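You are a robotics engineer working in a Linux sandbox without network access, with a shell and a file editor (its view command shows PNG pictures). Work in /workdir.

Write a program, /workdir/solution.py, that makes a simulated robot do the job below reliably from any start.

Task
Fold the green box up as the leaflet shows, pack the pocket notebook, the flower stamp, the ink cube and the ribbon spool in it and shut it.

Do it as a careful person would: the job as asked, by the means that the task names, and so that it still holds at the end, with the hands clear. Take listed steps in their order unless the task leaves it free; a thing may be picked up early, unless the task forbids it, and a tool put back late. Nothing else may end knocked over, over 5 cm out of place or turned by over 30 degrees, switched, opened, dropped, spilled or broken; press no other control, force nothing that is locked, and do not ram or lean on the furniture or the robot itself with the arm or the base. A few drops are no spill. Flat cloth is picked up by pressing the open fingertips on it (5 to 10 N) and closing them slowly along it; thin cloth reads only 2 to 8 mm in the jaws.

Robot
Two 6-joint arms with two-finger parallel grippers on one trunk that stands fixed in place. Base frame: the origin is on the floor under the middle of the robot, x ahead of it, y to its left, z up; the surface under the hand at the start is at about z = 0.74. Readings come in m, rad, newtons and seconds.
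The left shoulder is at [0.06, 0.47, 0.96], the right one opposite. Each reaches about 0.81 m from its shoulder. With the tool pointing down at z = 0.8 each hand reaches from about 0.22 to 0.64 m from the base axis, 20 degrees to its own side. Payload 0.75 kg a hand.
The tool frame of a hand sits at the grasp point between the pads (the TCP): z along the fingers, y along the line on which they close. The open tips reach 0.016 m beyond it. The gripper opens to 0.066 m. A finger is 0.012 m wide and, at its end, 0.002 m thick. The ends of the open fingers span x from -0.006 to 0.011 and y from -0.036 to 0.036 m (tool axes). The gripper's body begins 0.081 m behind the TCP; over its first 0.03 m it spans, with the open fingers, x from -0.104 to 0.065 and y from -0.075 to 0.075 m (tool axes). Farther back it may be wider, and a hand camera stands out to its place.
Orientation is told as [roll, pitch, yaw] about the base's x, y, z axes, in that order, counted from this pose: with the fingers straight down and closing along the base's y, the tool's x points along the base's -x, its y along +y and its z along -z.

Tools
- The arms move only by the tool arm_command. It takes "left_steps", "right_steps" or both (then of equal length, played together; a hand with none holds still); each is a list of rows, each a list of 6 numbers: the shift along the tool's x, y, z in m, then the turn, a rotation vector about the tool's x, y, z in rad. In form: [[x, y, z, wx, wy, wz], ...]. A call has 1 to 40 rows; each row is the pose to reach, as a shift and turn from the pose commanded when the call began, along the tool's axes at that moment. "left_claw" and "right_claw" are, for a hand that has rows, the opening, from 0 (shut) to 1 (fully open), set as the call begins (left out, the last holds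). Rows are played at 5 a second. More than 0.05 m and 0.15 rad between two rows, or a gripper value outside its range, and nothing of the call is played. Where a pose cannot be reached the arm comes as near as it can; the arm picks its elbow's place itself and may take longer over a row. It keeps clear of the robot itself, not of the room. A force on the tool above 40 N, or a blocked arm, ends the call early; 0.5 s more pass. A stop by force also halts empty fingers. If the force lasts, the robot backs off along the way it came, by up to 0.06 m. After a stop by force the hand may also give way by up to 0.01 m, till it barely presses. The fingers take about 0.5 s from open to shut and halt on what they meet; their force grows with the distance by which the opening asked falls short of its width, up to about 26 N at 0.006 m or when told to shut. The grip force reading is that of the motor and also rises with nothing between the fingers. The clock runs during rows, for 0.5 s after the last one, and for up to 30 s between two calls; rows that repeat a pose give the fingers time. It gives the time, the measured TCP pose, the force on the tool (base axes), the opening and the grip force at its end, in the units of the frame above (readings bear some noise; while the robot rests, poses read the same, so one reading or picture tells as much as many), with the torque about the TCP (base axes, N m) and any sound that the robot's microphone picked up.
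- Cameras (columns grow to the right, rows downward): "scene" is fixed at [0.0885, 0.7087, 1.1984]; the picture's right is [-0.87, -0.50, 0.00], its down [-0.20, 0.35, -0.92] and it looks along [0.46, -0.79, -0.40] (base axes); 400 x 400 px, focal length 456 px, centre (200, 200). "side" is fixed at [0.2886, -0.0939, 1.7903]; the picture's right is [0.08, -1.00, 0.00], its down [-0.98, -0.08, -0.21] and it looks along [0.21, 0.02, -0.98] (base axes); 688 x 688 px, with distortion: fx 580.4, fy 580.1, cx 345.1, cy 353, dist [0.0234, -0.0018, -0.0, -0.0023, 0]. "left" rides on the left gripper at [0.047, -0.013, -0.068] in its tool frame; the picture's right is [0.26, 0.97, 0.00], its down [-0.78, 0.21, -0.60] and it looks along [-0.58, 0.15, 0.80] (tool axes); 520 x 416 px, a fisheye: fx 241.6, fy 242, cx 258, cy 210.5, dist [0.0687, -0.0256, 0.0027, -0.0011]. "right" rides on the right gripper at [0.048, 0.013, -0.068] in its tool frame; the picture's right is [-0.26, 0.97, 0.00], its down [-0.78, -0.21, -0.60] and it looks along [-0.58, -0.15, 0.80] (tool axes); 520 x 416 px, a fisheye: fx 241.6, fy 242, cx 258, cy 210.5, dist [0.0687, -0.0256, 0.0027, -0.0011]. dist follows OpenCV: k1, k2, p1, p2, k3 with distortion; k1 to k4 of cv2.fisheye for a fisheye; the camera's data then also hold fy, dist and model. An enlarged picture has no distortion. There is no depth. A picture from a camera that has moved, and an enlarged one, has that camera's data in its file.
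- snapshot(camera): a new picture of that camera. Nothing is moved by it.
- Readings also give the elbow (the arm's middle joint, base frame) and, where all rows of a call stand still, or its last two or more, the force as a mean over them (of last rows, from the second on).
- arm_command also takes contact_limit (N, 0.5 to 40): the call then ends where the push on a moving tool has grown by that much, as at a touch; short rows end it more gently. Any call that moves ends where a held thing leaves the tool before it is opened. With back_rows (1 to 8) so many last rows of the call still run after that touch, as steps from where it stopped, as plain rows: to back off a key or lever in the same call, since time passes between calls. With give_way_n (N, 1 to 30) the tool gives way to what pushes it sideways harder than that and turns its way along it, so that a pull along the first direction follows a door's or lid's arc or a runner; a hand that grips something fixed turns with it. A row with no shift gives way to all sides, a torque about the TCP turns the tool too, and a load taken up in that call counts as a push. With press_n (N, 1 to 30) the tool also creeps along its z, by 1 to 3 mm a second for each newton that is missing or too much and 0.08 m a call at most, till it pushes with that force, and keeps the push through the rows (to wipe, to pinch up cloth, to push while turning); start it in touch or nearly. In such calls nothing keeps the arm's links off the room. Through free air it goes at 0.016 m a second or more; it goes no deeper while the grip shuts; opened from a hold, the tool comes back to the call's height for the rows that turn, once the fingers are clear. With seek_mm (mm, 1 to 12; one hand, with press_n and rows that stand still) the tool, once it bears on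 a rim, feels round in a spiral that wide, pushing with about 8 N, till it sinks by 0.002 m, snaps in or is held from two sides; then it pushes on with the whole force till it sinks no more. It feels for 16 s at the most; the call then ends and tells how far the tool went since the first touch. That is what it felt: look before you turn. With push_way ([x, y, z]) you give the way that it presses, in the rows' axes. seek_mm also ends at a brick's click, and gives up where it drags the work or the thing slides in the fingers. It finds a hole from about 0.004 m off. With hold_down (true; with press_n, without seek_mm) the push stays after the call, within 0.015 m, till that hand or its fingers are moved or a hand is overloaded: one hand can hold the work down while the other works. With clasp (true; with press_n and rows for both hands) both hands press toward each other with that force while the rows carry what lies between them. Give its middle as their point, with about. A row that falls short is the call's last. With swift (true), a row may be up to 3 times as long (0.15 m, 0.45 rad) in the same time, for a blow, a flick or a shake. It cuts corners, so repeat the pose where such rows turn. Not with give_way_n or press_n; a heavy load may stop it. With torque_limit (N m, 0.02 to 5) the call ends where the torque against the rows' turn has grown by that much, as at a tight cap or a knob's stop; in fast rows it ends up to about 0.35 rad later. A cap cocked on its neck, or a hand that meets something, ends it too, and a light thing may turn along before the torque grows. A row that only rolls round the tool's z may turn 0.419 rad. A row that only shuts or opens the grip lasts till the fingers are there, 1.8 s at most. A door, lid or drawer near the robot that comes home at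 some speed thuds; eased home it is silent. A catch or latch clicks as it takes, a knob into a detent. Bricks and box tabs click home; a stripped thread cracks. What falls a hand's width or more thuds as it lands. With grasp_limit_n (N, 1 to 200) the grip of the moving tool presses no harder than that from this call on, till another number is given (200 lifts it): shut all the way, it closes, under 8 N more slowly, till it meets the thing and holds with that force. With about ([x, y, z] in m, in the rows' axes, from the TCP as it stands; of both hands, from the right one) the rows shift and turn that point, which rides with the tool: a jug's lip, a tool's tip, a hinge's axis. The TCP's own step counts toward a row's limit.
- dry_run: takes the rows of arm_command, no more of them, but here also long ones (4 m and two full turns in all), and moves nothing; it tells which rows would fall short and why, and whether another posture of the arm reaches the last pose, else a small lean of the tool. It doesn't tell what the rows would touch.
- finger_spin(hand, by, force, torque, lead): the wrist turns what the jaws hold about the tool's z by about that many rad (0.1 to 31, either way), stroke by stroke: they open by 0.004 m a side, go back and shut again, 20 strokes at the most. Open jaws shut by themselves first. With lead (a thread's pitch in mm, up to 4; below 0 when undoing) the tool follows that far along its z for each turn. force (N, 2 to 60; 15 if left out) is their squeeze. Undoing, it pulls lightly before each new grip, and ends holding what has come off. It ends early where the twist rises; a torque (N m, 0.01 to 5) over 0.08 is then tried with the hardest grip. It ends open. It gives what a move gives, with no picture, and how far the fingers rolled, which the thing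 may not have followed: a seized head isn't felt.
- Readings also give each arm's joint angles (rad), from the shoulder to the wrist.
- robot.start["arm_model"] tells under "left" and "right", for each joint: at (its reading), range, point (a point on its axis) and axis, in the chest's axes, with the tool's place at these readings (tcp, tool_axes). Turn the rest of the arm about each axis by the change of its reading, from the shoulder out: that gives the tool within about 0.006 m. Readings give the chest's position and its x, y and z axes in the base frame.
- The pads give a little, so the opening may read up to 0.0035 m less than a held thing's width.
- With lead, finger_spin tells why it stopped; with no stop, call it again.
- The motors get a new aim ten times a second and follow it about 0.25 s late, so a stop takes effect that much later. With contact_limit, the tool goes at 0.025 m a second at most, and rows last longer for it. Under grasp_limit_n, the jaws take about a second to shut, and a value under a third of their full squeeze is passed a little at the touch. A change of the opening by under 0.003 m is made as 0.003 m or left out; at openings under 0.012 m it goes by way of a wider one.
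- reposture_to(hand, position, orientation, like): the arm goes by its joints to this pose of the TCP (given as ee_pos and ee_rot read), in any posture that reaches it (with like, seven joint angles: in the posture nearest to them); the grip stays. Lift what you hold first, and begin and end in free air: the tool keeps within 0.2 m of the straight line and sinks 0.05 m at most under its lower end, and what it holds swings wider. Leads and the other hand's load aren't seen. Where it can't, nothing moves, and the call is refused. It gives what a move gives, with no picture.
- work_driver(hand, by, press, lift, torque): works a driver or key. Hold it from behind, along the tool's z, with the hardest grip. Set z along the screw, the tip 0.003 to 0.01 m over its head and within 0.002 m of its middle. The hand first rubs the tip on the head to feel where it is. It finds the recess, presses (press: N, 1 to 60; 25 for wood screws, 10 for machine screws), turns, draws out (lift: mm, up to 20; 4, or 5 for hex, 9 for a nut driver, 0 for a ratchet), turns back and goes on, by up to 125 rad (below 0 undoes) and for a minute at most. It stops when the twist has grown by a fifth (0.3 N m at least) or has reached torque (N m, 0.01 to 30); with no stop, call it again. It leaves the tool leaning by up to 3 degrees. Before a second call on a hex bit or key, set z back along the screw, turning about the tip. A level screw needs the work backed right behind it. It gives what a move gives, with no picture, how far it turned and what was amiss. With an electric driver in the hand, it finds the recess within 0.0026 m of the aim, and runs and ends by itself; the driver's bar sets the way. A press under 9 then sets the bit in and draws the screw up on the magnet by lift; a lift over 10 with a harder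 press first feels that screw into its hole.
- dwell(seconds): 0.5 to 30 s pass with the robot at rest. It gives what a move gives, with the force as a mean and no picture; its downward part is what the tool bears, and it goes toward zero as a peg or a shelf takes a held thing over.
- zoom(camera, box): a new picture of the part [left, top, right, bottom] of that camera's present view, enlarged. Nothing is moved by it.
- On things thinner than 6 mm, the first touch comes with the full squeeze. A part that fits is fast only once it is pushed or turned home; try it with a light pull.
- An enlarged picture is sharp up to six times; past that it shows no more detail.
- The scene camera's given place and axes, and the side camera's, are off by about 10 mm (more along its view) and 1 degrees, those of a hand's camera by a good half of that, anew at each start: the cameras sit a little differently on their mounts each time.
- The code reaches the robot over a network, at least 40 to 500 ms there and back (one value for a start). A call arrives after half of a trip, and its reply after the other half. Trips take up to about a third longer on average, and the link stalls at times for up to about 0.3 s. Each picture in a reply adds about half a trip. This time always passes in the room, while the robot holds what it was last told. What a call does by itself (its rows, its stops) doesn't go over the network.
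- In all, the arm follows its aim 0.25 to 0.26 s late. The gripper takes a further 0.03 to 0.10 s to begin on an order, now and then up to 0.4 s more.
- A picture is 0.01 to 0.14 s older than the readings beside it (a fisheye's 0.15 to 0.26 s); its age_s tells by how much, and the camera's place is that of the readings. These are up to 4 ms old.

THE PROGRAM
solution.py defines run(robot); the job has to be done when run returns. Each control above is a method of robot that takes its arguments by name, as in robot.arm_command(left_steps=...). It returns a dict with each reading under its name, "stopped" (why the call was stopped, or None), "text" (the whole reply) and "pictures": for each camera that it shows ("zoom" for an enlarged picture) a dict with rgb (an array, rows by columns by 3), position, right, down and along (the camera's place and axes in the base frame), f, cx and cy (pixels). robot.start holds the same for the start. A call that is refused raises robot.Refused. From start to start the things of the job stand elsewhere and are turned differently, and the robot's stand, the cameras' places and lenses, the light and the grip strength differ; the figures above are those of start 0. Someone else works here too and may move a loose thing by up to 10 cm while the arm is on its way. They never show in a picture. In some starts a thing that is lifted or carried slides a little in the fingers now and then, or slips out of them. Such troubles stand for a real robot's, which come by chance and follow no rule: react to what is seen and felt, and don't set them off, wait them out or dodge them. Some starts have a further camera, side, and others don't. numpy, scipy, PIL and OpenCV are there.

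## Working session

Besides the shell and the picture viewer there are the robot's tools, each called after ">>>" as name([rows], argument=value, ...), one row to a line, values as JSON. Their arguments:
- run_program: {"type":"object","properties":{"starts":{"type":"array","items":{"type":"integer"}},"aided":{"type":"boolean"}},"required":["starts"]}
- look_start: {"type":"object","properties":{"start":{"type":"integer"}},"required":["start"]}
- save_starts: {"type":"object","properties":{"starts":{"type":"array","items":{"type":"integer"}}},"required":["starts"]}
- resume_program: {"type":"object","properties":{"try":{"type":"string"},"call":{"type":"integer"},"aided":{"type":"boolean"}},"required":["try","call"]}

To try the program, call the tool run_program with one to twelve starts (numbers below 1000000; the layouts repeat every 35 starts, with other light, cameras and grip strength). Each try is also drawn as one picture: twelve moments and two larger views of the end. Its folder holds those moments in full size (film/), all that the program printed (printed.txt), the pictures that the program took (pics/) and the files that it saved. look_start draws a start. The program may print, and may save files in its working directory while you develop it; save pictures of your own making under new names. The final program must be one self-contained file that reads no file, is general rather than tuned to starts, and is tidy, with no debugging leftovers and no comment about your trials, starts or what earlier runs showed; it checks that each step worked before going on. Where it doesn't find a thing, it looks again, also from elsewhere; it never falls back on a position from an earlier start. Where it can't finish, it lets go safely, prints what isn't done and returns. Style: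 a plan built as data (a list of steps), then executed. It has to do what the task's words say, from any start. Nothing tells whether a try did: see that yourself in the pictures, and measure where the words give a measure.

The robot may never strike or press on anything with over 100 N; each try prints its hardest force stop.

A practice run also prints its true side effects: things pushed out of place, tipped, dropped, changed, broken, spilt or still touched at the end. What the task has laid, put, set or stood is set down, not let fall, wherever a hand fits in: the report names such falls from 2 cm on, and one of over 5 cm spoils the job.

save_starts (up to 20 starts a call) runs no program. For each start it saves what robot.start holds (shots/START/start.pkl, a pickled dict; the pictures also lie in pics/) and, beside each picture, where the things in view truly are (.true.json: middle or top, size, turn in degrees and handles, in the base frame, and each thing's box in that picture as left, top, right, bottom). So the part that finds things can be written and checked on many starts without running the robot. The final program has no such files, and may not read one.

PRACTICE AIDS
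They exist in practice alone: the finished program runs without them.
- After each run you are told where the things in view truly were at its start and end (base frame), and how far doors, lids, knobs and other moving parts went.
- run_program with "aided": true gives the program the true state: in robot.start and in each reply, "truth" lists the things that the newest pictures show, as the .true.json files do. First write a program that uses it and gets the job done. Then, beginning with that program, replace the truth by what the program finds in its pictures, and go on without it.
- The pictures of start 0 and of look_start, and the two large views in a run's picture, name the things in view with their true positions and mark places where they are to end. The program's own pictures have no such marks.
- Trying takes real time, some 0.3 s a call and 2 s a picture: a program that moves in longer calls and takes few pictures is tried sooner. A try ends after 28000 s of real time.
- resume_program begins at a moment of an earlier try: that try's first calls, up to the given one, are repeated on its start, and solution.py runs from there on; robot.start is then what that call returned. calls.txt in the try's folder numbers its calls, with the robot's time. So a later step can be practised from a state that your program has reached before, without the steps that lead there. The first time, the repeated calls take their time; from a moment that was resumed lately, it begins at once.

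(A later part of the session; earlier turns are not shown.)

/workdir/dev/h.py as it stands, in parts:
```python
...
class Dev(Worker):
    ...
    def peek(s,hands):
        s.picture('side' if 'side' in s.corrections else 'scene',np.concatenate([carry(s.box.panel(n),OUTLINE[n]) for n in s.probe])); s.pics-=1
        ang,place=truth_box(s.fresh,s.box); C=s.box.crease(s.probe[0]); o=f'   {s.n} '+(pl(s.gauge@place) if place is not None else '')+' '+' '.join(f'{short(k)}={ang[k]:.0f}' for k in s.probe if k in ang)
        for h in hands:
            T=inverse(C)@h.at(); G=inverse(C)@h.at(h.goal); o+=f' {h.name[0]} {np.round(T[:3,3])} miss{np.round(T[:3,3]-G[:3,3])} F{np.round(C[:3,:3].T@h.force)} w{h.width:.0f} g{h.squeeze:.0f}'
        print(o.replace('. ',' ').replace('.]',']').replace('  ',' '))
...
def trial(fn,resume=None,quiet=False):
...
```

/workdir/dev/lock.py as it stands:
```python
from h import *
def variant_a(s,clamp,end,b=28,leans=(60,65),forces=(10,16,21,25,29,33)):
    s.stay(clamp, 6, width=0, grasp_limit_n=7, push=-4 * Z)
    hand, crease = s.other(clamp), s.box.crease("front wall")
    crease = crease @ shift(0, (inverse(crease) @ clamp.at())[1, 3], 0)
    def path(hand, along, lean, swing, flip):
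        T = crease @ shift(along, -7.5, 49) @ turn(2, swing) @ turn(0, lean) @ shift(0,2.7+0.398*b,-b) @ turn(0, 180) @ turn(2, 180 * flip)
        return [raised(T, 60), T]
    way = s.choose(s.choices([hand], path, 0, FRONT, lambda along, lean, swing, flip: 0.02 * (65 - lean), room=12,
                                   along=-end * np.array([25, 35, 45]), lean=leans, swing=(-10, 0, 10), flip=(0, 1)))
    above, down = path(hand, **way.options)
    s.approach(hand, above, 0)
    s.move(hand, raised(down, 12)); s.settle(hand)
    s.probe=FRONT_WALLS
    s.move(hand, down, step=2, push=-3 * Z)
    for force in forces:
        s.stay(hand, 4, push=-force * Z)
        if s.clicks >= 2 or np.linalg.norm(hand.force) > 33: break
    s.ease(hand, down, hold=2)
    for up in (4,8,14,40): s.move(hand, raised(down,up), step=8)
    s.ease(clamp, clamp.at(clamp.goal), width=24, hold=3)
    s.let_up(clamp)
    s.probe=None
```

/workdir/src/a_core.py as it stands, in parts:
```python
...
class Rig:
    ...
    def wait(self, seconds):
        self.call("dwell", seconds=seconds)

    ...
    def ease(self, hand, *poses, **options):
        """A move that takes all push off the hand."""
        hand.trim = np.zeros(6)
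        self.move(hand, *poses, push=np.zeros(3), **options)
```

>>> resume_program(try="107_start14", call=538, aided=true)

```text
start 14: the program ran to its end; ended at 1184 s after 29 calls; force stops 0; side effects: none; picture: runs/108_start14/film.png
truly, at the start (base frame, m): green box middle [0.312, -0.069, 0.741], turned -174.0 degrees; pocket notebook middle [0.444, 0.236, 0.748], turned -159.0 degrees; green box inside top [0.312, -0.071, 0.743], turned -174.0 degrees; flower stamp middle [0.572, 0.359, 0.75], turned 143.0 degrees; ink cube middle [0.454, -0.394, 0.75], turned 53.0 degrees; ribbon spool middle [0.358, -0.458, 0.749], turned 135.0 degrees; green box left lid wing middle [0.433, -0.266, 0.741], turned to 0.0 degrees (shut 90.0, open 0.0); green box wall top middle [0.298, 0.062, 0.741], turned to -0.0 degrees (shut 90.0, open 0.0); green box inner wall middle [0.295, 0.089, 0.741], turned to 0.0 degrees (shut 90.0, open 0.0); green box front wall middle [0.301, 0.036, 0.741], turned to -0.0 degrees (shut 90.0, open 0.0); green box left front ear middle [0.41, 0.049, 0.741], turned to -0.0 degrees (shut 90.0, open 0.0); green box lid flap middle [0.343, -0.368, 0.741], turned to 0.0 degrees (shut 90.0, open 0.0); green box lid middle [0.333, -0.273, 0.741], turned to 0.0 degrees (shut 90.0, open 0.0); green box left side middle [0.421, -0.058, 0.741], turned to 0.0 degrees (shut 90.0, open 0.0); green box right front ear middle [0.191, 0.026, 0.741], turned to -0.0 degrees (shut 90.0, open 0.0); green box left back ear middle [0.432, -0.162, 0.741], turned to 0.0 degrees (shut 90.0, open 0.0)
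truly, at the end (base frame, m): green box middle [0.412, 0.072, 0.742], turned 180.0 degrees; pocket notebook middle [0.39, 0.499, 0.748], turned -91.0 degrees; green box inside top [0.412, 0.07, 0.743], turned 180.0 degrees; flower stamp middle [0.572, 0.359, 0.75], turned 143.0 degrees; ink cube middle [0.454, -0.394, 0.75], turned 53.0 degrees; ribbon spool middle [0.358, -0.458, 0.749], turned 135.0 degrees; green box wall top middle [0.412, 0.15, 0.789], turned to 78.2 degrees (shut 90.0, open 0.0); green box right front ear middle [0.354, 0.151, 0.766], turned to 89.6 degrees (shut 90.0, open 0.0); green box inner wall middle [0.412, 0.147, 0.767], turned to 100.8 degrees (shut 90.0, open 0.0); green box front wall middle [0.412, 0.154, 0.765], turned to 89.5 degrees (shut 90.0, open 0.0); green box left front ear middle [0.47, 0.15, 0.766], turned to 89.6 degrees (shut 90.0, open 0.0); green box right side middle [0.325, 0.072, 0.765], turned to 88.8 degrees (shut 90.0, open 0.0); green box left side middle [0.499, 0.071, 0.765], turned to 88.8 degrees (shut 90.0, open 0.0); green box right back ear middle [0.35, -0.008, 0.766], turned to 84.8 degrees (shut 90.0, open 0.0); green box left back ear middle [0.472, -0.009, 0.766], turned to 84.2 degrees (shut 90.0, open 0.0); green box back wall middle [0.411, -0.033, 0.742], turned to -0.1 degrees (shut 90.0, open 0.0)
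truly, parts that move: green box left lid wing turns from 90 (shut) to 0 (open) degrees: 0 at the start, 0 to 0 on the way, 0 at the end; green box wall top turns from 90 (shut) to 0 (open) degrees: -0 at the start, -0 to 80 on the way, 78.2 at the end; green box inner wall turns from 90 (shut) to 0 (open) degrees: 0 at the start, 0 to 131.8 on the way, 100.8 at the end; green box front wall turns from 90 (shut) to 0 (open) degrees: -0 at the start, -0 to 90.6 on the way, 89.5 at the end; green box left front ear turns from 90 (shut) to 0 (open) degrees: -0 at the start, -0 to 90 on the way, 89.6 at the end; green box lid flap turns from 90 (shut) to 0 (open) degrees: 0 at the start, 0 to 0 on the way, 0 at the end; green box lid turns from 90 (shut) to 0 (open) degrees: 0 at the start, -0.1 to 0 on the way, -0.1 at the end; green box left side turns from 90 (shut) to 0 (open) degrees: 0 at the start, 0 to 88.8 on the way, 88.8 at the end
resumed /workdir/runs/107_start14/state_538.pkl
  way 539 r 0.81 al=-35,le=65,sw=-10,fl=0
  545 (403,71,-179.9) fw=90 wt=60 iw=119 r [-33  5 52] miss[-1 -1 1] F[-6 -9 10] w0 g26
  547 (403,71,180.0) fw=90 wt=61 iw=119 r [-33  5 51] miss[-1 -0 1] F[-4 -5 12] w0 g25
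  549 (403,71,180.0) fw=90 wt=61 iw=118 r [-32  5 51] miss[-0 0 1] F[-4 -3 19] w0 g26
  TEXT 550 heard: click, click
  551 (403,72,180.0) fw=90 wt=80 iw=100 r [-32  5 49] miss[-0 -1 -1] F[-4 -5 25] w0 g26
  553 (403,72,-180.0) fw=90 wt=80 iw=100 r [-32  6 51] miss[0 0 0] F[-2 -3 4] w0 g26
  555 (403,72,-180.0) fw=90 wt=80 iw=100 r [-32  5 54] miss[-0 -0 -0] F[ 7 10 -9] w0 g26
  557 (403,72,-180.0) fw=90 wt=80 iw=100 r [-32  4 56] miss[ 0 -2 -2] F[ 5  9 -10] w0 g26
  559 (403,72,-180.0) fw=90 wt=80 iw=100 r [-32  3 62] miss[-0 -2 -3] F[ 6  9 -10] w0 g25
  561 (403,72,-180.0) fw=90 wt=80 iw=100 r [-32  3 87] miss[-0 -2 -3] F[ 5 9 -8] w0 g26
  563 (403,71,-180.0) fw=90 wt=78 iw=101 l [40 -2 19] miss[-0 1 -2] F[-0 0 1] w24 g0
  565 (403,71,-180.0) fw=90 wt=78 iw=101 l [40 -2 18] miss[-0 1 -2] F[ 1 -1 2] w24 g0
  567 (403,71,-180.0) fw=90 wt=78 iw=101 l [39 -2 94] miss[-1 1 -1] F[-0 -1 -4] w24 g0
end [567 p119 1183s real 39 cpu 2]
```

```bash
cat /workdir/dev/ctr
```

```text
1
```

```bash
cd /workdir; python - <<'EOF'
import re
s=open('dev/lock.py').read()
s=s.replace("forces=(10,16,21,25,29,33)):","forces=(10,16,21,25,29,33),least=0,hold=0):").replace("if s.clicks >= 2 or np","if s.clicks >= 2 and force>least or np").replace("    s.ease(hand, down, hold=2)\n","    if hold: s.wait(hold); s.peek([hand])\n    s.ease(hand, down, hold=2)\n").replace("    s.probe=None","    s.wait(20); s.peek([hand]); s.probe=None")
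open('dev/lock.py','w').write(s)
EOF
cat > solution.py <<'EOF'
import sys; sys.path.insert(0,'/workdir/dev'); from lock import *
run=trial(lambda b:variant_a(b,b.left,1,b=19,least=30,hold=10),(107,538))
EOF
```

```text
(no output)
```

>>> resume_program(try="107_start14", call=538, aided=true)

```text
start 14: the program ran to its end; ended at 1224 s after 40 calls; force stops 0; side effects: none; picture: runs/109_start14/film.png
truly, at the start (base frame, m): green box middle [0.312, -0.069, 0.741], turned -174.0 degrees; pocket notebook middle [0.444, 0.236, 0.748], turned -159.0 degrees; green box inside top [0.312, -0.071, 0.743], turned -174.0 degrees; flower stamp middle [0.572, 0.359, 0.75], turned 143.0 degrees; ink cube middle [0.454, -0.394, 0.75], turned 53.0 degrees; ribbon spool middle [0.358, -0.458, 0.749], turned 135.0 degrees; green box left lid wing middle [0.433, -0.266, 0.741], turned to 0.0 degrees (shut 90.0, open 0.0); green box wall top middle [0.298, 0.062, 0.741], turned to -0.0 degrees (shut 90.0, open 0.0); green box inner wall middle [0.295, 0.089, 0.741], turned to 0.0 degrees (shut 90.0, open 0.0); green box front wall middle [0.301, 0.036, 0.741], turned to -0.0 degrees (shut 90.0, open 0.0); green box left front ear middle [0.41, 0.049, 0.741], turned to -0.0 degrees (shut 90.0, open 0.0); green box lid flap middle [0.343, -0.368, 0.741], turned to 0.0 degrees (shut 90.0, open 0.0); green box lid middle [0.333, -0.273, 0.741], turned to 0.0 degrees (shut 90.0, open 0.0); green box left side middle [0.421, -0.058, 0.741], turned to 0.0 degrees (shut 90.0, open 0.0); green box right front ear middle [0.191, 0.026, 0.741], turned to -0.0 degrees (shut 90.0, open 0.0); green box left back ear middle [0.432, -0.162, 0.741], turned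 to 0.0 degrees (shut 90.0, open 0.0)
truly, at the end (base frame, m): green box middle [0.411, 0.072, 0.742], turned 180.0 degrees; pocket notebook middle [0.39, 0.499, 0.748], turned -91.0 degrees; green box inside top [0.411, 0.07, 0.743], turned 180.0 degrees; flower stamp middle [0.572, 0.359, 0.75], turned 143.0 degrees; ink cube middle [0.454, -0.394, 0.75], turned 53.0 degrees; ribbon spool middle [0.358, -0.458, 0.749], turned 135.0 degrees; green box wall top middle [0.412, 0.15, 0.789], turned to 86.1 degrees (shut 90.0, open 0.0); green box right front ear middle [0.354, 0.151, 0.765], turned to 89.6 degrees (shut 90.0, open 0.0); green box inner wall middle [0.412, 0.147, 0.766], turned to 93.0 degrees (shut 90.0, open 0.0); green box front wall middle [0.412, 0.154, 0.765], turned to 89.4 degrees (shut 90.0, open 0.0); green box right side middle [0.325, 0.072, 0.765], turned to 89.1 degrees (shut 90.0, open 0.0); green box left side middle [0.498, 0.071, 0.765], turned to 89.1 degrees (shut 90.0, open 0.0); green box right back ear middle [0.351, -0.008, 0.765], turned to 84.8 degrees (shut 90.0, open 0.0); green box left back ear middle [0.472, -0.009, 0.765], turned to 84.1 degrees (shut 90.0, open 0.0); green box back wall middle [0.411, -0.033, 0.742], turned to -0.1 degrees (shut 90.0, open 0.0); green box lid middle [0.41, -0.133, 0.741], turned to 0.1 degrees (shut 90.0, open 0.0)
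truly, parts that move: green box left lid wing turns from 90 (shut) to 0 (open) degrees: 0 at the start, 0 to 0 on the way, 0 at the end; green box wall top turns from 90 (shut) to 0 (open) degrees: -0 at the start, -0 to 87.8 on the way, 86.1 at the end; green box inner wall turns from 90 (shut) to 0 (open) degrees: 0 at the start, 0 to 120.3 on the way, 93 at the end; green box front wall turns from 90 (shut) to 0 (open) degrees: -0 at the start, -0 to 90.6 on the way, 89.4 at the end; green box left front ear turns from 90 (shut) to 0 (open) degrees: -0 at the start, -0 to 90 on the way, 89.6 at the end; green box lid flap turns from 90 (shut) to 0 (open) degrees: 0 at the start, 0 to 0 on the way, 0 at the end; green box lid turns from 90 (shut) to 0 (open) degrees: 0 at the start, -0.1 to 0.1 on the way, 0.1 at the end; green box left side turns from 90 (shut) to 0 (open) degrees: 0 at the start, 0 to 89.2 on the way, 89.1 at the end
resumed /workdir/runs/107_start14/state_538.pkl
  way 539 r 0.78 al=-35,le=65,sw=-10,fl=0
  548 (403,71,-179.6) fw=90 wt=60 iw=119 r [-32  9 52] miss[-0 -0 2] F[-6 -9 7] w0 g26
  550 (403,71,180.0) fw=90 wt=60 iw=119 r [-31 10 51] miss[-0 1 1] F[ 0 -1 8] w0 g26
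  552 (403,71,180.0) fw=90 wt=61 iw=119 r [-31 10 51] miss[0 0 1] F[-2 -2 16] w0 g25
  554 (403,71,180.0) fw=90 wt=62 iw=117 r [-31 10 51] miss[0 0 0] F[ 1 -0 22] w0 g25
  TEXT 555 heard: click, click
  556 (403,71,180.0) fw=90 wt=80 iw=100 r [-31  9 49] miss[ 0 -1 -1] F[-5 -6 30] w0 g25
  558 (403,71,180.0) fw=90 wt=81 iw=100 r [-31  9 49] miss[ 0 -0 -1] F[-6 -7 36] w0 g25
  560 (403,71,180.0) fw=90 wt=88 iw=93 r [-31  9 48] miss[ 0 -1 -2] F[-0 -2 35] w0 g25
  562 (403,72,180.0) fw=90 wt=88 iw=93 r [-31 10 49] miss[ 0 0 -1] F[-3 -7 4] w0 g25
  564 (403,72,180.0) fw=90 wt=88 iw=93 r [-31 10 53] miss[-0 1 -1] F[ 8 11 -8] w0 g26
  566 (403,72,180.0) fw=90 wt=88 iw=93 r [-32  9 55] miss[-1 -0 -4] F[ 6 9 -9] w0 g26
  568 (403,72,180.0) fw=90 wt=88 iw=93 r [-32  9 62] miss[-0 -0 -2] F[ 5  9 -10] w0 g26
  570 (403,72,180.0) fw=90 wt=88 iw=93 r [-32  9 87] miss[-1 -1 -4] F[ 5 9 -8] w0 g25
  572 (403,71,180.0) fw=89 wt=86 iw=93 l [41 -2 18] miss[ 0 1 -2] F[-0 1 0] w24 g0
  574 (403,71,180.0) fw=89 wt=86 iw=93 l [41 -2 18] miss[ 0 1 -3] F[-0 -0 1] w24 g0
  576 (403,71,180.0) fw=89 wt=86 iw=93 l [39 -2 93] miss[-1 1 -2] F[ 2 -1 -5] w24 g0
  578 (403,71,180.0) fw=89 wt=86 iw=93 r [-31  9 93] miss[-0 -0 3] F[ 3 3 -4] w0 g26
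end [578 p119 1223s real 63 cpu 2]
```

```bash
cd /workdir; for s in 34 1 10 28; do echo start $s; grep "sweep" runs/106_start$s/trace.txt | grep -v "hold_down\|with_holder" | awk -v s=$s '($1<330)' | sed -E 's/ w[0-9]+ g[0-9]+//g; s/sweep:[0-9]+//; s/<lay_over:[0-9]+//' | cut -c1-150 | (if [ $s = 1 -o $s = 28 ]; then tail -14; else head -16; fi); done
```

```text
start 34
216 404s  | l* [-135 -21 5] m[2 -1 -1] F[-1 1 3] | r [39 56 2] m[-1 1 0] F[-2 -4 16]
217 405s settle:359< | l* [-137 -19 6] m[0 1 0] F[0 1 2] | r [39 56 2] m[-1 1 0] F[-3 -5 16]
218 407s  | l* [-92 -18 31] m[5 2 -6] F[-13 10 -6] | r [39 56 2] m[-1 1 0] F[-1 -4 17]
219 409s  | l* [-75 -19 29] m[2 1 -7] F[-13 11 -4] | r [39 56 2] m[-1 1 0] F[-2 -3 16]
220 410s  | l* [-68 -22 26] m[-4 -2 -3] F[-11 9 1] | r [39 56 2] m[-1 1 0] F[-3 -3 17]
221 412s  | l* [-66 -21 22] m[-12 -1 5] F[-7 4 9] | r [39 56 2] m[-1 1 0] F[-2 -4 16]
222 413s settle:359< | l* [-68 -21 18] m[-15 -1 1] F[-1 -5 12] | r [39 56 2] m[-1 1 0] F[-1 -3 16]
223 414s settle:359< | l* [-68 -21 16] m[-15 -1 -1] F[-1 -4 13] | r [40 56 2] m[0 1 0] F[-2 -4 17]
224 415s settle:359< | l* [-68 -21 16] m[-14 -1 -1] F[-6 2 15] | r [39 56 2] m[-1 1 0] F[-1 -3 16]
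225 416s settle:359< | l* [-68 -21 16] m[-14 -1 -1] F[-5 -1 13] | r [40 56 2] m[0 1 0] F[-1 -3 17]
226 426s  | l [-67 -21 16] m[-14 -1 -1] F[-6 -1 14] | r [40 57 2] m[0 2 0] F[-1 -2 17]
227 429s  | l* [-69 -26 25] m[2 -6 -8] F[8 -10 0] | r [42 55 3] m[2 0 1] F[1 2 19]
228 430s let_up:35< | l* [-69 -26 25] m[1 -6 -8] F[7 -10 0] | r [42 55 3] m[2 0 1] F[2 1 20]
229 432s let_up:36< | l* [-64 -33 44] m[6 -13 -49] F[2 -1 0] | r [44 52 8] m[4 -3 6] F[-1 -2 3]
start 1
278 533s  | l [-41 57 2] m[-1 2 -1] F[-1 2 18] | r* [94 -40 29] m[-5 0 -7] F[15 8 -6]
279 534s  | l [-41 57 2] m[-1 2 -1] F[-1 0 17] | r* [79 -42 29] m[0 -2 -8] F[14 7 -4]
280 536s  | l [-41 56 2] m[-1 1 -1] F[0 0 18] | r* [68 -43 25] m[5 -3 -4] F[12 7 0]
281 537s  | l [-41 56 2] m[-1 1 -1] F[-1 1 17] | r* [66 -43 20] m[12 -3 3] F[10 4 9]
282 538s settle:359< | l [-41 56 2] m[-1 1 -1] F[-1 1 18] | r* [66 -43 18] m[13 -3 1] F[-2 -4 12]
283 539s settle:359< | l [-41 56 2] m[-1 1 -1] F[1 1 17] | r* [67 -43 17] m[13 -3 0] F[0 -4 14]
284 540s settle:359< | l [-41 56 2] m[-1 1 -1] F[1 1 18] | r* [66 -43 17] m[13 -3 -1] F[-1 -4 14]
285 541s settle:359< | l [-41 56 2] m[-1 1 -1] F[-1 0 17] | r* [66 -43 17] m[13 -3 -1] F[-1 -5 14]
286 552s  | l [-41 56 2] m[-1 1 -1] F[0 0 17] | r [66 -43 16] m[12 -3 -1] F[0 -4 16]
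287 555s  | l [-42 56 3] m[-2 1 0] F[-1 2 22] | r* [67 -46 25] m[-4 -6 -8] F[-12 -8 0]
288 556s let_up:35< | l [-42 56 3] m[-2 1 0] F[-1 2 20] | r* [68 -46 26] m[-3 -6 -8] F[-10 -8 1]
289 557s let_up:36< | l [-44 54 9] m[-4 -1 7] F[-4 6 28] | r* [61 -51 54] m[-10 -11 -39] F[18 12 -26]
290 558s let_up:35< | l* [-43 53 10] m[-3 -2 8] F[-4 3 14] | r [62 -52 56] m[-9 -12 -38] F[20 13 -24]
291 560s let_up:36< | l* [-41 55 77] m[-1 0 -1] F[1 -2 -6] | r [70 -44 94] m[-1 -4 0] F[1 2 -4]
start 10
187 350s  | l* [-129 -42 11] m[1 -2 -1] F[-1 1 4] | r [40 55 3] m[0 0 0] F[-5 -7 14]
188 351s settle:359< | l* [-131 -39 13] m[-1 1 1] F[11 -9 2] | r [40 55 3] m[0 0 0] F[-4 -7 14]
189 352s settle:359< | l* [-129 -40 12] m[1 0 0] F[-15 12 -5] | r [40 55 3] m[0 0 0] F[-3 -7 14]
190 354s  | l* [-89 -40 31] m[7 0 -6] F[-14 11 -5] | r [40 55 3] m[0 0 0] F[-3 -6 14]
191 355s  | l* [-75 -42 30] m[1 -2 -6] F[-14 10 0] | r [41 55 3] m[1 0 0] F[-4 -6 14]
192 356s  | l* [-67 -43 26] m[-4 -3 -2] F[-12 8 1] | r [41 54 3] m[1 -1 0] F[-4 -7 13]
193 358s  | l* [-63 -43 21] m[-10 -3 5] F[-8 5 11] | r [41 55 3] m[1 0 0] F[-4 -6 14]
194 359s settle:359< | l* [-64 -42 18] m[-11 -2 2] F[3 -5 17] | r [41 55 2] m[1 0 0] F[-3 -6 14]
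195 360s settle:359< | l* [-64 -42 17] m[-10 -2 0] F[3 -7 20] | r [41 55 2] m[1 0 0] F[-3 -5 14]
196 361s settle:359< | l* [-64 -42 16] m[-11 -2 0] F[-1 -4 20] | r [41 55 2] m[1 0 0] F[-2 -6 14]
197 362s settle:359< | l* [-64 -42 16] m[-10 -2 -1] F[1 -6 20] | r [41 55 2] m[1 0 0] F[-3 -5 14]
198 372s  | l [-63 -42 15] m[-10 -2 -2] F[-1 -5 20] | r [41 55 2] m[1 0 0] F[-1 -3 14]
199 375s  | l* [-71 -42 33] m[-1 -2 -1] F[8 -8 1] | r [42 54 3] m[2 -1 0] F[-2 -2 14]
200 376s let_up:35< | l* [-71 -42 33] m[-1 -2 -1] F[8 -7 2] | r [42 54 3] m[2 -1 0] F[-2 -3 14]
201 378s let_up:36< | l* [-70 -43 91] m[0 -3 -2] F[-1 2 -5] | r [42 54 3] m[2 -1 0] F[-1 -3 15]
202 379s let_up:35< | l [-70 -42 92] m[0 -2 -1] F[-1 0 -5] | r* [42 54 3] m[2 -1 1] F[7 13 4]
start 28
294 595s settle:359< | l [-41 57 1] m[-1 2 -2] F[-4 5 19] | r* [-57 -34 14] m[0 1 -2] F[-5 -7 1]
295 606s <turn_ear:241 | l [-40 56 1] m[0 1 -2] F[2 1 20] | r [-56 -33 15] m[1 2 -1] F[-3 -5 2]
296 608s <turn_ear:241 | l [-40 56 1] m[0 1 -2] F[-1 1 19] | r* [-35 -82 17] m[-1 1 0] F[6 9 -7]
297 610s let_up:35< | l [-40 56 1] m[0 1 -2] F[1 1 19] | r* [-35 -82 17] m[-1 1 0] F[6 7 -7]
298 611s let_up:36< | l [-40 56 1] m[0 1 -2] F[0 0 19] | r* [-35 -85 76] m[-1 -2 -2] F[-1 0 -6]
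299 612s let_up:35< | l* [-40 55 1] m[0 0 -2] F[-1 2 5] | r [-34 -85 76] m[0 -2 -1] F[-1 0 -6]
300 614s let_up:36< | l* [-41 56 76] m[-1 1 -1] F[-1 -1 -7] | r [-33 -85 77] m[0 -2 0] F[1 2 -5]
323 656s <turn_ear:241 | l [-39 54 2] m[1 -1 -1] F[-2 3 16] | r* [95 -122 21] m[-1 0 0] F[2 3 2]
324 657s <turn_ear:241 | l [-39 54 2] m[1 -1 -1] F[-2 2 16] | r* [70 -130 20] m[-2 0 -1] F[11 7 -4]
325 659s <turn_ear:241 | l [-39 54 2] m[1 -1 -1] F[-2 2 16] | r* [56 -120 21] m[1 -1 -1] F[8 5 -6]
326 661s <turn_ear:241 | l [-39 54 2] m[1 -1 -1] F[-1 2 15] | r* [38 -93 21] m[1 -1 -1] F[-6 -8 2]
327 663s <turn_ear:241 | l [-39 54 2] m[1 -1 -1] F[-2 2 16] | r* [39 -61 19] m[0 -1 -2] F[-7 -6 3]
328 665s <turn_ear:241 | l [-39 54 2] m[1 -1 -1] F[-2 1 17] | r* [59 -35 17] m[1 0 -2] F[-7 -9 2]
329 676s <turn_ear:241 | l [-39 53 2] m[1 -2 -1] F[0 2 16] | r [60 -34 18] m[2 1 -1] F[-5 -5 3]
```

```bash
cd /workdir; cat > dev/ev.py <<'EOF'
import sys,re,glob
# dev/ev.py RUN_start CALL [before after]
d='/workdir/runs/'+sys.argv[1]; n=int(sys.argv[2]); a,b=(list(map(int,sys.argv[3:]))+[6,2][len(sys.argv)-3:])
for l in open(d+'/trace.txt'):
    if n-a<=int(l.split()[0])<=n+b: print(re.sub(r' g\d+','',l.strip())[:170])
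EOF
grep -n "passed its limit" runs/106_start{8,23,28,10}/log.txt | grep TEXT | cut -c1-90
```

```text
runs/106_start8/log.txt:29:  TEXT 249 stopped in row 2 (right hand): the force on the tool
runs/106_start8/log.txt:82:  TEXT 704 stopped in row 9 (left hand): the force on the tool 
runs/106_start8/log.txt:84:  TEXT 711 stopped in row 5 (left hand): the force on the tool 
runs/106_start8/log.txt:86:  TEXT 718 stopped in row 5 (left hand): the force on the tool 
runs/106_start23/log.txt:30:  TEXT 270 stopped in row 2 (left hand): the force on the tool
runs/106_start23/log.txt:69:  TEXT 588 stopped in row 8 (right hand): the force on the too
runs/106_start28/log.txt:46:  TEXT 428 stopped in row 4 (right hand): the force on the too
runs/106_start28/log.txt:61:  TEXT 557 heard: click, click stopped in row 4 (left hand): t
runs/106_start28/log.txt:63:  TEXT 564 stopped in row 4 (left hand): the force on the tool
runs/106_start10/log.txt:115:  TEXT 1019 stopped in row 2 (left hand): the force on the to
```

```bash
cd /workdir; python dev/ev.py 106_start8 249 4 1; python dev/ev.py 106_start23 270 3 1; python dev/ev.py 106_start28 428 5 1;  python dev/ev.py 106_start10 1019 8 3; sed -n '/^#21/,/^#22/p' runs/106_start10/log.txt | cut -c1-150; grep -B3 "TEXT 249" runs/106_start8/log.txt | cut -c1-120; grep -B3 "TEXT 270" runs/106_start23/log.txt | cut -c1-120;  grep -B4 "TEXT 428" runs/106_start28/log.txt | cut -c1-120
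```

```text
245 529s sweep:203<lay_over:220 | l* [-91 22 37] m[7 2 0] F[-8 13 3] w0 | r [39 -56 2] m[-1 -1 -1] F[2 2 16] w0
246 530s sweep:203<lay_over:220 | l* [-82 21 35] m[-3 1 -1] F[-9 12 3] w0 | r [39 -56 2] m[-1 -1 -1] F[4 2 16] w0
247 532s sweep:203<lay_over:220 | l* [-71 19 28] m[-6 -1 -2] F[-10 12 3] w0 | r [39 -56 2] m[-1 -1 -1] F[2 2 16] w0
248 534s sweep:203<lay_over:220 | l* [-64 16 21] m[-11 -4 4] F[-10 14 14] w0 | r [39 -56 2] m[-1 -1 -1] F[2 2 17] w0
249 535s settle:359<sweep:206 | l* [-60 13 19] m[-6 -7 2] F[5 -9 3] w0 | r [42 -58 3] m[2 -3 1] F[0 0 2] w0
250 537s let_go:162<perform:174 | l* [-60 12 19] m[0 0 0] F[4 -9 4] w0 | r [42 -58 3] m[0 0 0] F[1 0 1] w0
267 564s sweep:203<lay_over:220 | l [-41 -54 2] m[-1 1 -1] F[2 -1 13] w0 | r* [81 42 35] m[2 2 -1] F[10 13 3] w0
268 565s sweep:203<lay_over:220 | l [-41 -54 2] m[-1 1 -1] F[2 -2 14] w0 | r* [71 40 28] m[7 0 -2] F[11 11 5] w0
269 567s sweep:203<lay_over:220 | l [-43 -56 2] m[-3 -1 -1] F[1 -1 14] w0 | r* [63 38 21] m[9 -2 4] F[13 15 17] w0
270 568s settle:359<sweep:206 | l [-45 -58 3] m[-5 -3 0] F[2 -1 0] w0 | r* [60 36 20] m[6 -4 3] F[2 1 2] w0
271 570s let_go:162<perform:174 | l* [-45 -58 3] m[0 0 0] F[1 -2 -1] w0 | r [60 36 20] m[0 0 1] F[2 2 2] w0
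423 858s settle:359<pinch:89 | r* [0 -152 5] m[0 2 0] F[-8 -6 2] w63
424 859s settle:359<pinch:89 | r* [1 -154 4] m[1 -1 0] F[7 6 -6] w63
425 861s press:30<pinch:90 | r* [0 -155 1] m[0 -2 1] F[-2 0 13] w63
426 862s press:31<pinch:90 | r* [0 -155 1] m[0 -2 1] F[5 4 19] w63
427 863s press:32<pinch:90 | r* [0 -155 0] m[0 -2 1] F[-4 -2 33] w62
428 865s pinch:92<start_fold:126 | r* [0 -158 1] m[0 -5 1] F[-1 -1 3] w56
429 866s anchor:262<let_go:165 | r [0 -158 1] m[0 0 0] F[0 0 4] w55
1011 2138s travel:144<park:154
1012 2139s anchor:262<park:155
1013 2142s travel:144<approach:26 | l* [69 -80 81] m[-1 -2 -2] F[-9 5 -5] w24
1014 2143s anchor:262<approach:27 | l [69 -80 81] m[0 -1 -2] F[-3 2 -2] w24
1018 2145s take_hold:54<raise_back:74 | l* [50 -72 49] m[-6 6 20] F[14 -6 28] w23
1019 2146s settle:359<take_hold:55 | l* [49 -72 49] m[-6 7 20] F[-1 0 3] w24
1020 2148s let_go:162<perform:174 | l* [49 -72 49] m[0 0 0] F[-2 1 1] w30
1021 2149s let_go:162<perform:174 | l* [64 -74 90] m[1 -1 -3] F[-8 4 -4] w38
1022 2150s anchor:262<let_go:165 | l [64 -74 90] m[1 -1 -3] F[-1 0 -3] w38
#21 raise the lid again [982 p216 2011s real 2413 cpu 415]
  way 982 r 1.00 al=0,le=40,sw=0,sp=90
  way 982 l 0.86 wa=front wall,al=-60,le=-15,fl=1
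  look 1010 (434,93,164.9) err(-1.9,-1.6,-0.3) ls=92/87 iw=102/73 bw=27/31 lid=9/4
  way 1010 r 1.00 al=0,le=40,sw=0,sp=90
  way 1010 l 0.86 wa=front wall,al=-60,le=-15,fl=1
  TEXT 1019 stopped in row 2 (left hand): the force on the tool passed its limit at 43 N (the readings are from after the stop)
While trying to raise the lid again: the arm stopped in row 2 (left hand): the force on the tool passed its limit at 43 N.
  look 1033 (442,82,164.8) err(-0.3,-0.7,-0.1) rfe=7/88 wt=82/41 iw=102/74 bw=30/32 lid=6/4
#22 pack the pocket notebook [1035 p232 2166s real 2590 cpu 492]
#3 fold the left side [230 p58 486s real 586 cpu 68]
  way 230 l 0.90 al=20,le=10,sp=270
  way 232 r 0.96 sp=(40, -55),le=10,sp=135,be=30
  TEXT 249 stopped in row 2 (right hand): the force on the tool passed its limit at 40 N (the readings are from after th
#5 fold the right side [250 p64 526s real 650 cpu 78]
  way 250 r 0.46 al=-40,le=10,sp=90
  way 252 l 0.96 sp=(-40, -55),le=10,sp=225,be=-30
  TEXT 270 stopped in row 2 (left hand): the force on the tool passed its limit at 40 N (the readings are from after the
  TEXT 401 stopped in row 10 (left hand): the held thing left the tool
  look 414 (407,-80,-2.8) err(0.1,-0.3,0.0) rs=87/86 rbe=84/84
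#10 lift the front wall [414 p97 838s real 1000 cpu 124]
  way 414 r 1.00 al=0,le=0,fl=0
  TEXT 428 stopped in row 4 (right hand): the force on the tool passed its limit at 43 N (the readings are from after th
```

```bash
cd /workdir; python dev/ev.py 106_start10 1000 17 4; grep -h -A3 "^#21\|^#13" runs/106_start*/log.txt | grep "wa=\|look" | cut -c1-110; grep "look" runs/106_start10/log.txt | tail -22 | cut -c1-130
```

```text
983 2045s travel:144<park:154 | l [40 130 174] m[1 -1 4] F[-2 1 -2] w66
984 2046s anchor:262<park:155 | l [40 130 174] m[1 -1 4] F[-1 3 -1] w66
985 2049s travel:144<approach:26 | l* [70 -81 80] m[0 -2 -2] F[-4 6 -4] w24
986 2050s anchor:262<approach:27 | l [70 -82 80] m[1 -3 -2] F[2 -3 -3] w24
990 2052s take_hold:54<raise_back:74 | l* [57 -79 29] m[1 -1 0] F[4 -3 4] w24
991 2053s settle:359<take_hold:55 | l* [56 -78 28] m[0 0 -1] F[4 -5 4] w24
992 2056s take_hold:56<raise_back:74 | l* [55 -78 28] m[-1 0 -1] F[3 -3 2] w8
993 2058s raise_back:75<perform:183 | l* [55 -79 102] m[0 -1 -2] F[0 1 -7] w8
994 2062s travel:144<approach:26 | l [54 -79 104] m[-1 0 0] F[-1 1 -6] w8 | r* [1 315 107] m[1 -1 -1] F[-1 0 4] w0
995 2063s anchor:262<approach:27 | l [54 -79 104] m[-1 0 0] F[-1 1 -7] w8 | r [1 315 106] m[1 -1 -2] F[-4 -1 -2] w0
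996 2066s raise_back:77<perform:183 | l [54 -78 105] m[-1 0 0] F[-1 2 -5] w8 | r* [0 266 18] m[0 0 0] F[6 4 4] w0
997 2070s raise_back:78<perform:183 | l* [57 -82 28] m[1 -3 -1] F[-1 1 5] w8 | r* [0 264 5] m[0 0 1] F[6 4 3] w0
998 2076s raise_back:79<perform:183 | l [57 -82 28] m[1 -3 -1] F[0 0 6] w8 | r* [1 54 172] m[1 2 -2] F[10 9 0] w0
999 2087s raise_back:80<perform:183 | l [57 -82 28] m[1 -3 -1] F[0 0 7] w8 | r [0 53 173] m[0 1 -1] F[5 6 0] w0
1000 2091s raise_back:81<perform:183 | l [57 -82 28] m[1 -3 -1] F[1 1 6] w8 | r* [5 238 139] m[5 -1 -2] F[-10 -4 -4] w0
1001 2093s drop_hold:61<raise_back:83 | l* [57 -81 27] m[2 -2 -2] F[3 -2 3] w24 | r [5 238 139] m[5 0 -2] F[-10 -4 -4] w0
1002 2095s drop_hold:62<raise_back:83 | l* [70 -82 80] m[0 -3 -2] F[-2 3 -6] w24 | r [5 238 139] m[5 -1 -2] F[-6 -2 -4] w0
1003 2098s travel:144<visit:71 | r [5 238 140] m[5 0 -1] F[-5 -3 -2] w0
1004 2099s visit:72<lookout:84 | r [5 238 140] m[5 0 -1] F[-4 -2 -2] w0
  way 565 l 1.00 wa=front wall,al=0,le=0,fl=0
  look 592 (404,94,-176.2) err(-0.8,0.2,-0.0) wt=84/75 bw=39 lid=11/10
  way 982 l 0.86 wa=front wall,al=-60,le=-15,fl=1
  look 1010 (434,93,164.9) err(-1.9,-1.6,-0.3) ls=92/87 iw=102/73 bw=27/31 lid=9/4
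  way 607 l 1.00 wa=front wall,al=0,le=0,fl=0
  look 637 (502,3,-157.5) err(-0.6,-0.5,-0.0) wt=82/89 iw=102/90 bw=42/42 lid=0/0
  way 947 l 0.86 wa=front wall,al=-60,le=-15,fl=1
  look 975 (409,92,-179.9) err(-0.6,0.1,-0.1) wt=82/87 iw=102/92 bw=43/43 lid=0/0
  way 630 l 0.98 wa=front wall,al=-20,le=0,fl=0
  look 658 (524,17,-169.1) err(-0.3,-0.0,-0.0) iw=104/96 bw=43/42 lid=0/0
  way 987 l 0.86 wa=front wall,al=-60,le=-15,fl=1
  look 1015 (417,87,-179.4) err(0.2,-0.5,-0.1) iw=104/100 bw=42/43 lid=2/0
  way 584 r 1.00 wa=front wall,al=0,le=0,fl=0
  look 614 (438,3,-17.8) err(0.3,-0.6,0.0) lbe=86/90 wt=111/82 iw=72/98 bw=42/42 lid=-0/0
  way 897 r 0.86 wa=front wall,al=-60,le=-15,fl=1
  look 924 (408,-82,3.5) err(0.4,-0.6,0.2) wt=110/78 iw=72/101 bw=43/43 lid=1/0
  way 578 r 1.00 wa=front wall,al=0,le=0,fl=0
  look 608 (402,-4,-25.2) err(0.4,-0.3,0.2) wt=74/84 iw=98/95 bw=43 lid=-0/0
  way 941 r 0.86 wa=front wall,al=-60,le=-15,fl=1
  look 971 (404,-91,3.2) err(0.4,-1.7,0.2) wt=74/80 bw=42/43 lid=2/0
  way 790 r 1.00 wa=front wall,al=0,le=0,fl=0
  look 818 (410,-2,-20.2) err(-0.2,0.1,0.0) wt=88/84 iw=86/95 bw=42/42 lid=0/0
  way 1176 r 0.86 wa=front wall,al=-60,le=-15,fl=1
  look 1206 (409,-89,4.5) err(0.0,-0.7,0.1) wt=87/81 bw=42/43 lid=1/0
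  way 632 r 1.00 wa=front wall,al=0,le=0,fl=0
  look 662 (357,-35,2.1) err(-0.4,-0.2,-0.1) wt=110/79 iw=66/100 bw=42/42 lid=6/6
  way 979 r 0.86 wa=front wall,al=-60,le=-15,fl=1
  look 1009 (418,-86,1.5) err(-0.0,0.1,-0.1) wt=109/75 iw=66/104 bw=41/43 lid=9/6
  way 738 r 1.00 wa=front wall,al=0,le=0,fl=0
  look 768 (377,22,-35.2) err(1.2,-0.4,0.1) wt=85/78 iw=94/101 bw=42/42 lid=1/0
  way 1051 r 0.86 wa=front wall,al=-60,le=-15,fl=1
  look 1081 (399,-87,-0.9) err(0.8,-1.5,0.1) wt=85/75 iw=94/104 bw=42/43 lid=2/0
  look 664 (401,95,-178.4) err(-0.7,0.8,-0.1) wt=84/74 iw=102/105 llw=66/65
  look 697 (401,96,-178.8) err(-0.6,0.8,-0.2) wt=84/74 llw=91/90
  look 719 (402,99,-176.8) err(0.2,-0.6,-0.1) rlw=24/24
  look 739 (401,105,-176.7) err(-0.4,0.1,-0.1) wt=84/74 rlw=65/65
  look 775 (401,105,-176.7) err(-0.5,0.3,-0.1) wt=84/74 rlw=92/92
  look 798 (401,113,-177.3) err(0.4,-0.5,-0.0) lf=24/24
  look 816 (404,111,-177.7) err(-0.3,-0.6,-0.0) rbe=84/86 wt=84/74 lf=65/64
  look 851 (406,109,-177.6) err(-0.3,-0.1,-0.1) wt=84/74 lf=88/87
  look 882 (406,108,-177.1) err(-0.1,-0.2,-0.1) wt=84/74 lf=87/87
  look 913 (406,109,-177.5) err(-0.4,-0.3,-0.1) wt=84/74 lf=75/75
  look 948 (406,111,-178.0) err(-0.0,-0.2,-0.1) wt=84/74 lf=87/87
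  look 982 (406,110,-178.1) err(-0.4,-0.4,-0.0) wt=84/74 lf=85/85
  look 1010 (434,93,164.9) err(-1.9,-1.6,-0.3) ls=92/87 iw=102/73 bw=27/31 lid=9/4
  look 1033 (442,82,164.8) err(-0.3,-0.7,-0.1) rfe=7/88 wt=82/41 iw=102/74 bw=30/32 lid=6/4
  look 1063 (443,82,164.8) err(-1.0,-0.3,-0.1) wt=56/41 iw=58/74
  look 1083 (412,22,-179.5) err(0.1,-0.8,-0.1) lfe=50/86 wt=56/41 iw=58/73
  look 1112 (413,21,-179.5) err(-0.3,-0.6,-0.1) lfe=50/86 wt=56/41 iw=58/73
  look 1128 (413,22,-179.5) err(-0.2,-0.8,-0.1) lfe=50/86 wt=56/41 iw=57/73
  look 1146 (413,21,-179.5) err(-0.2,-0.5,-0.2) lfe=51/86 wt=56/41 iw=58/73
  look 1164 (412,21,-179.4) err(0.1,-0.4,-0.1) lfe=51/86 wt=56/41 iw=58/73
  look 1182 (412,21,-179.5) err(-0.0,-0.5,-0.1) lfe=52/86 wt=56/41 iw=58/73
  look 1200 (413,21,-179.5) err(-0.1,-0.5,-0.1) lfe=52/86 wt=56/41 iw=58/73
```

```bash
cd /workdir; grep -n "^def \|^class \|^[A-Z_]* =" src/c_see.py; sed -n '/^def fit_box/,/^def thing_block/p' src/c_see.py | head -130
```

```text
5:TABLE = 740.0
9:def blurred(image, sigma):
13:def disc(radius):
17:def table_colour(picture):
30:class View:
85:def grid(xs, ys, z):
89:def search(views, points, weights, around, reach, swing, step=5.0, swing_step=3.0):
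110:def sides(outline):
114:def bounding_planes(name):
127:def rim_points(name, gap=5):
135:def face_points(name, gap=13):
142:FACES = {name: bounding_planes(name) for name in PANELS}
143:RIMS = {name: rim_points(name) for name in PANELS}
144:SPOTS = {name: face_points(name) for name in PANELS}
145:CARRIED = {name: [name] for name in PANELS}
150:def cast(box, eye, points, names=PANELS):
166:def match(view, image, known, points, normals, expected, step, least):
186:def box_edges(view, box, step):
205:def camera_slopes(view, edges):
211:def misses(edges):
215:def robust_step(slopes, miss, sigmas, moved, spreads):
226:def place_camera(view, given, measure, steps, spreads):
236:def place_on_blank(view, blank, reach, swing):
243:def blank_pattern(gap=14):
249:def find_place(views, box, reach, swing):
254:def find_angles(views, box, ranges):
280:def fit_box(views, box, spreads, steps=(2, 1.2, 0.7, 0.7)):
302:def explain(views, box, names, reach, chains=()):
328:THINGS = {"pocket notebook": Kind(np.array([55, 85, 16]), 180, 2, 223, 0.36, shift(0, 37, CARD / 2) @ turn(2, 90)),
332:AREA = (130, 860), (-760, 760)
333:LEAFLET_LEAN = turn(1, 30)
335:FIGURES = [(149, 51, 44, 30), (23, 52, 52, 35), (-128, 48, 35, 35),
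339:def ring(count):
344:def find_leaflet(views):
354:def find_table(views, gap=5):
366:def inset(corners, points):
373:def footprint(name):
378:def thing_block(name, place):
383:def find_thing(view, name, table, area=AREA, gap=2.0):
409:def finger_edges(view, image, width, step):
428:def whitening(information, floor):
434:def see_fingers(hand, views):
445:def fit_arms(hands, blank, sightings, fingers):
def fit_box(views, box, spreads, steps=(2, 1.2, 0.7, 0.7)):
    """Fits place and angles to the edges; returns for each panel how many edge points fit and how many should."""
    prior = np.r_[15, 15, 5, [spreads.get(name, 1.5) for name in CREASED],
                  np.repeat([(0.4, 7e-4 + 2e-6 * np.linalg.norm((view.place - box.place)[:3, 3])) for view in views], 3)]
    moved, own, views = np.zeros(len(prior)), 3 + len(CREASED), [copy.copy(view) for view in views]
    for step in steps:
        found, tried = zip(*[box_edges(view, box, step) for view in views])
        edges = Edges(*map(np.concatenate, zip(*found)))
        turning = [np.cross(T[:3, axis], edges.points - T[:3, 3]) * np.isin(edges.owner, CARRIED[name])[:, None]
                   for T, axis, name in [(box.place, 2, "base")] + [(box.crease(n), 0, n) for n in CREASED]]
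        slopes = np.c_[edges.normals[:, :2], np.radians((np.array(turning) * edges.normals).sum(-1)).T,
                       block_diag(*[camera_slopes(view, part) for view, part in zip(views, found)])]
        change, _, weights = robust_step(slopes, misses(edges), edges.sigmas, moved, prior)
        moved += change
        box.place = shift(*change[:2], 0) @ box.place @ turn(2, change[2])
        box.angle.update({name: box.angle[name] + d for name, d in zip(CREASED, change[3:own])})
        for view, d in zip(views, change[own:].reshape(-1, 6)):
            view.place = view.place @ nudge(d)
    tried = np.concatenate(tried)
    return {name: np.array([(weights[edges.owner == name] > 0.25).sum(), (tried == name).sum()]) for name in PANELS}


def explain(views, box, names, reach, chains=()):
    """Fits the box to the views, searching the named creases and first the chains of creases anew.

    Returns how many edge points fit, how many should, and the panels that do not fit.
    """
    find_place(views, box, reach, reach / 4)
    for ranges in chains * 2:
        find_angles(views, box, ranges)
        find_place(views, box, reach, reach / 4)
    for _ in range(3):
        fit_box(views, box, dict.fromkeys(names, 10), (3, 1.5))
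        for name in names + names[:-1]:
            find_angles(views, box, {name: np.arange(-70 if "ear" in name else -2, 126, 2.0)})
        tally = fit_box(views, box, dict.fromkeys(names, 6))
        unexplained = [name for name in CREASED if tally[name][1] > 30 and tally[name][0] < 0.25 * tally[name][1]]
        if set(unexplained) <= set(names):
            break
        names = [name for name in CREASED if name in names + unexplained]
    return *sum(tally.values()), unexplained


# ---------------------------------------------------------------- seeing the rest

# A thing looks alike when turned by its period; so many corners of its foot have its colour.
# Its slot is its place in the box, where the jaws hold it along the slot's x.
Kind = namedtuple("Kind", "size period corners hue saturation slot")
THINGS = {"pocket notebook": Kind(np.array([55, 85, 16]), 180, 2, 223, 0.36, shift(0, 37, CARD / 2) @ turn(2, 90)),
          "ribbon spool": Kind(np.array([46, 46, 18]), 15, 24, 256, 0.22, shift(0, -26, CARD / 2)),
          "flower stamp": Kind(np.array([38, 38, 20]), 90, 4, 25, 0.17, shift(50, -24, CARD / 2) @ turn(2, 90)),
          "ink cube": Kind(np.array([34, 34, 20]), 90, 4, -4, 0.28, shift(-51, -24, CARD / 2) @ turn(2, 90))}
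AREA = (130, 860), (-760, 760)
LEAFLET_LEAN = turn(1, 30)
# The leaflet's figures: to the left of its middle, up from its foot, half width and half height.
FIGURES = [(149, 51, 44, 30), (23, 52, 52, 35), (-128, 48, 35, 35),
           *[(y, up, 46, 22) for y in (149, 50, -50, -152) for up in (137, 223)]]


def ring(count):
    angles = np.arange(count) * 360 / count
    return np.c_[cos(angles), sin(angles)]


def find_leaflet(views):
    """The leaning leaflet as a block, found by its green figures; None if no view shows it."""
    spots = [((0, y + size * wide * a, up + size * high * b), weight * high / 35)
             for y, up, wide, high in FIGURES for size, weight in ((0.55, 1), (1.35, -1)) for a, b in ring(8)]
    points, weights = map(np.array, zip(*spots))
    foot, score = search(views, carry(LEAFLET_LEAN, points), weights, shift(620, 0, TABLE), (220, 520), 36, 6.0)
    if score > 0.35:
        return Block("leaflet", foot @ LEAFLET_LEAN, np.array([-4, -216, 0]), np.array([150, 216, 315]))


def find_table(views, gap=5):
    """The corners of the part of the table's top that the views show."""
    points = grid(*[np.arange(*span, gap) for span in AREA], TABLE)
    votes = sum(view.sample(view.grey(), points) for view in views)
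    top = cv2.morphologyEx((votes > 0.5).astype(np.uint8), cv2.MORPH_OPEN, disc(2))
    _, labels, stats, _ = cv2.connectedComponentsWithStats(top)
    top = (top > 0) & (stats[labels, 4] * gap ** 2 > 15000)
    if not top.any():
        raise Trouble("the table is not in view")
    return cv2.convexHull(points[top][:, :2].astype(np.float32))[:, 0].astype(float)


def inset(corners, points):
    """How far the points lie inside a convex outline whose corners run anticlockwise."""
    along = unit(np.roll(corners, -1, 0) - corners)
    inward = np.c_[-along[:, 1], along[:, 0]]
    return (points[..., :2] @ inward.T - (corners * inward).sum(1)).min(-1)


def footprint(name):
    kind = THINGS[name]
    return (ring(24) if kind.corners > 4 else np.array([(1, -1), (1, 1), (-1, 1), (-1, -1)])) * kind.size[:2] / 2


def thing_block(name, place):
```

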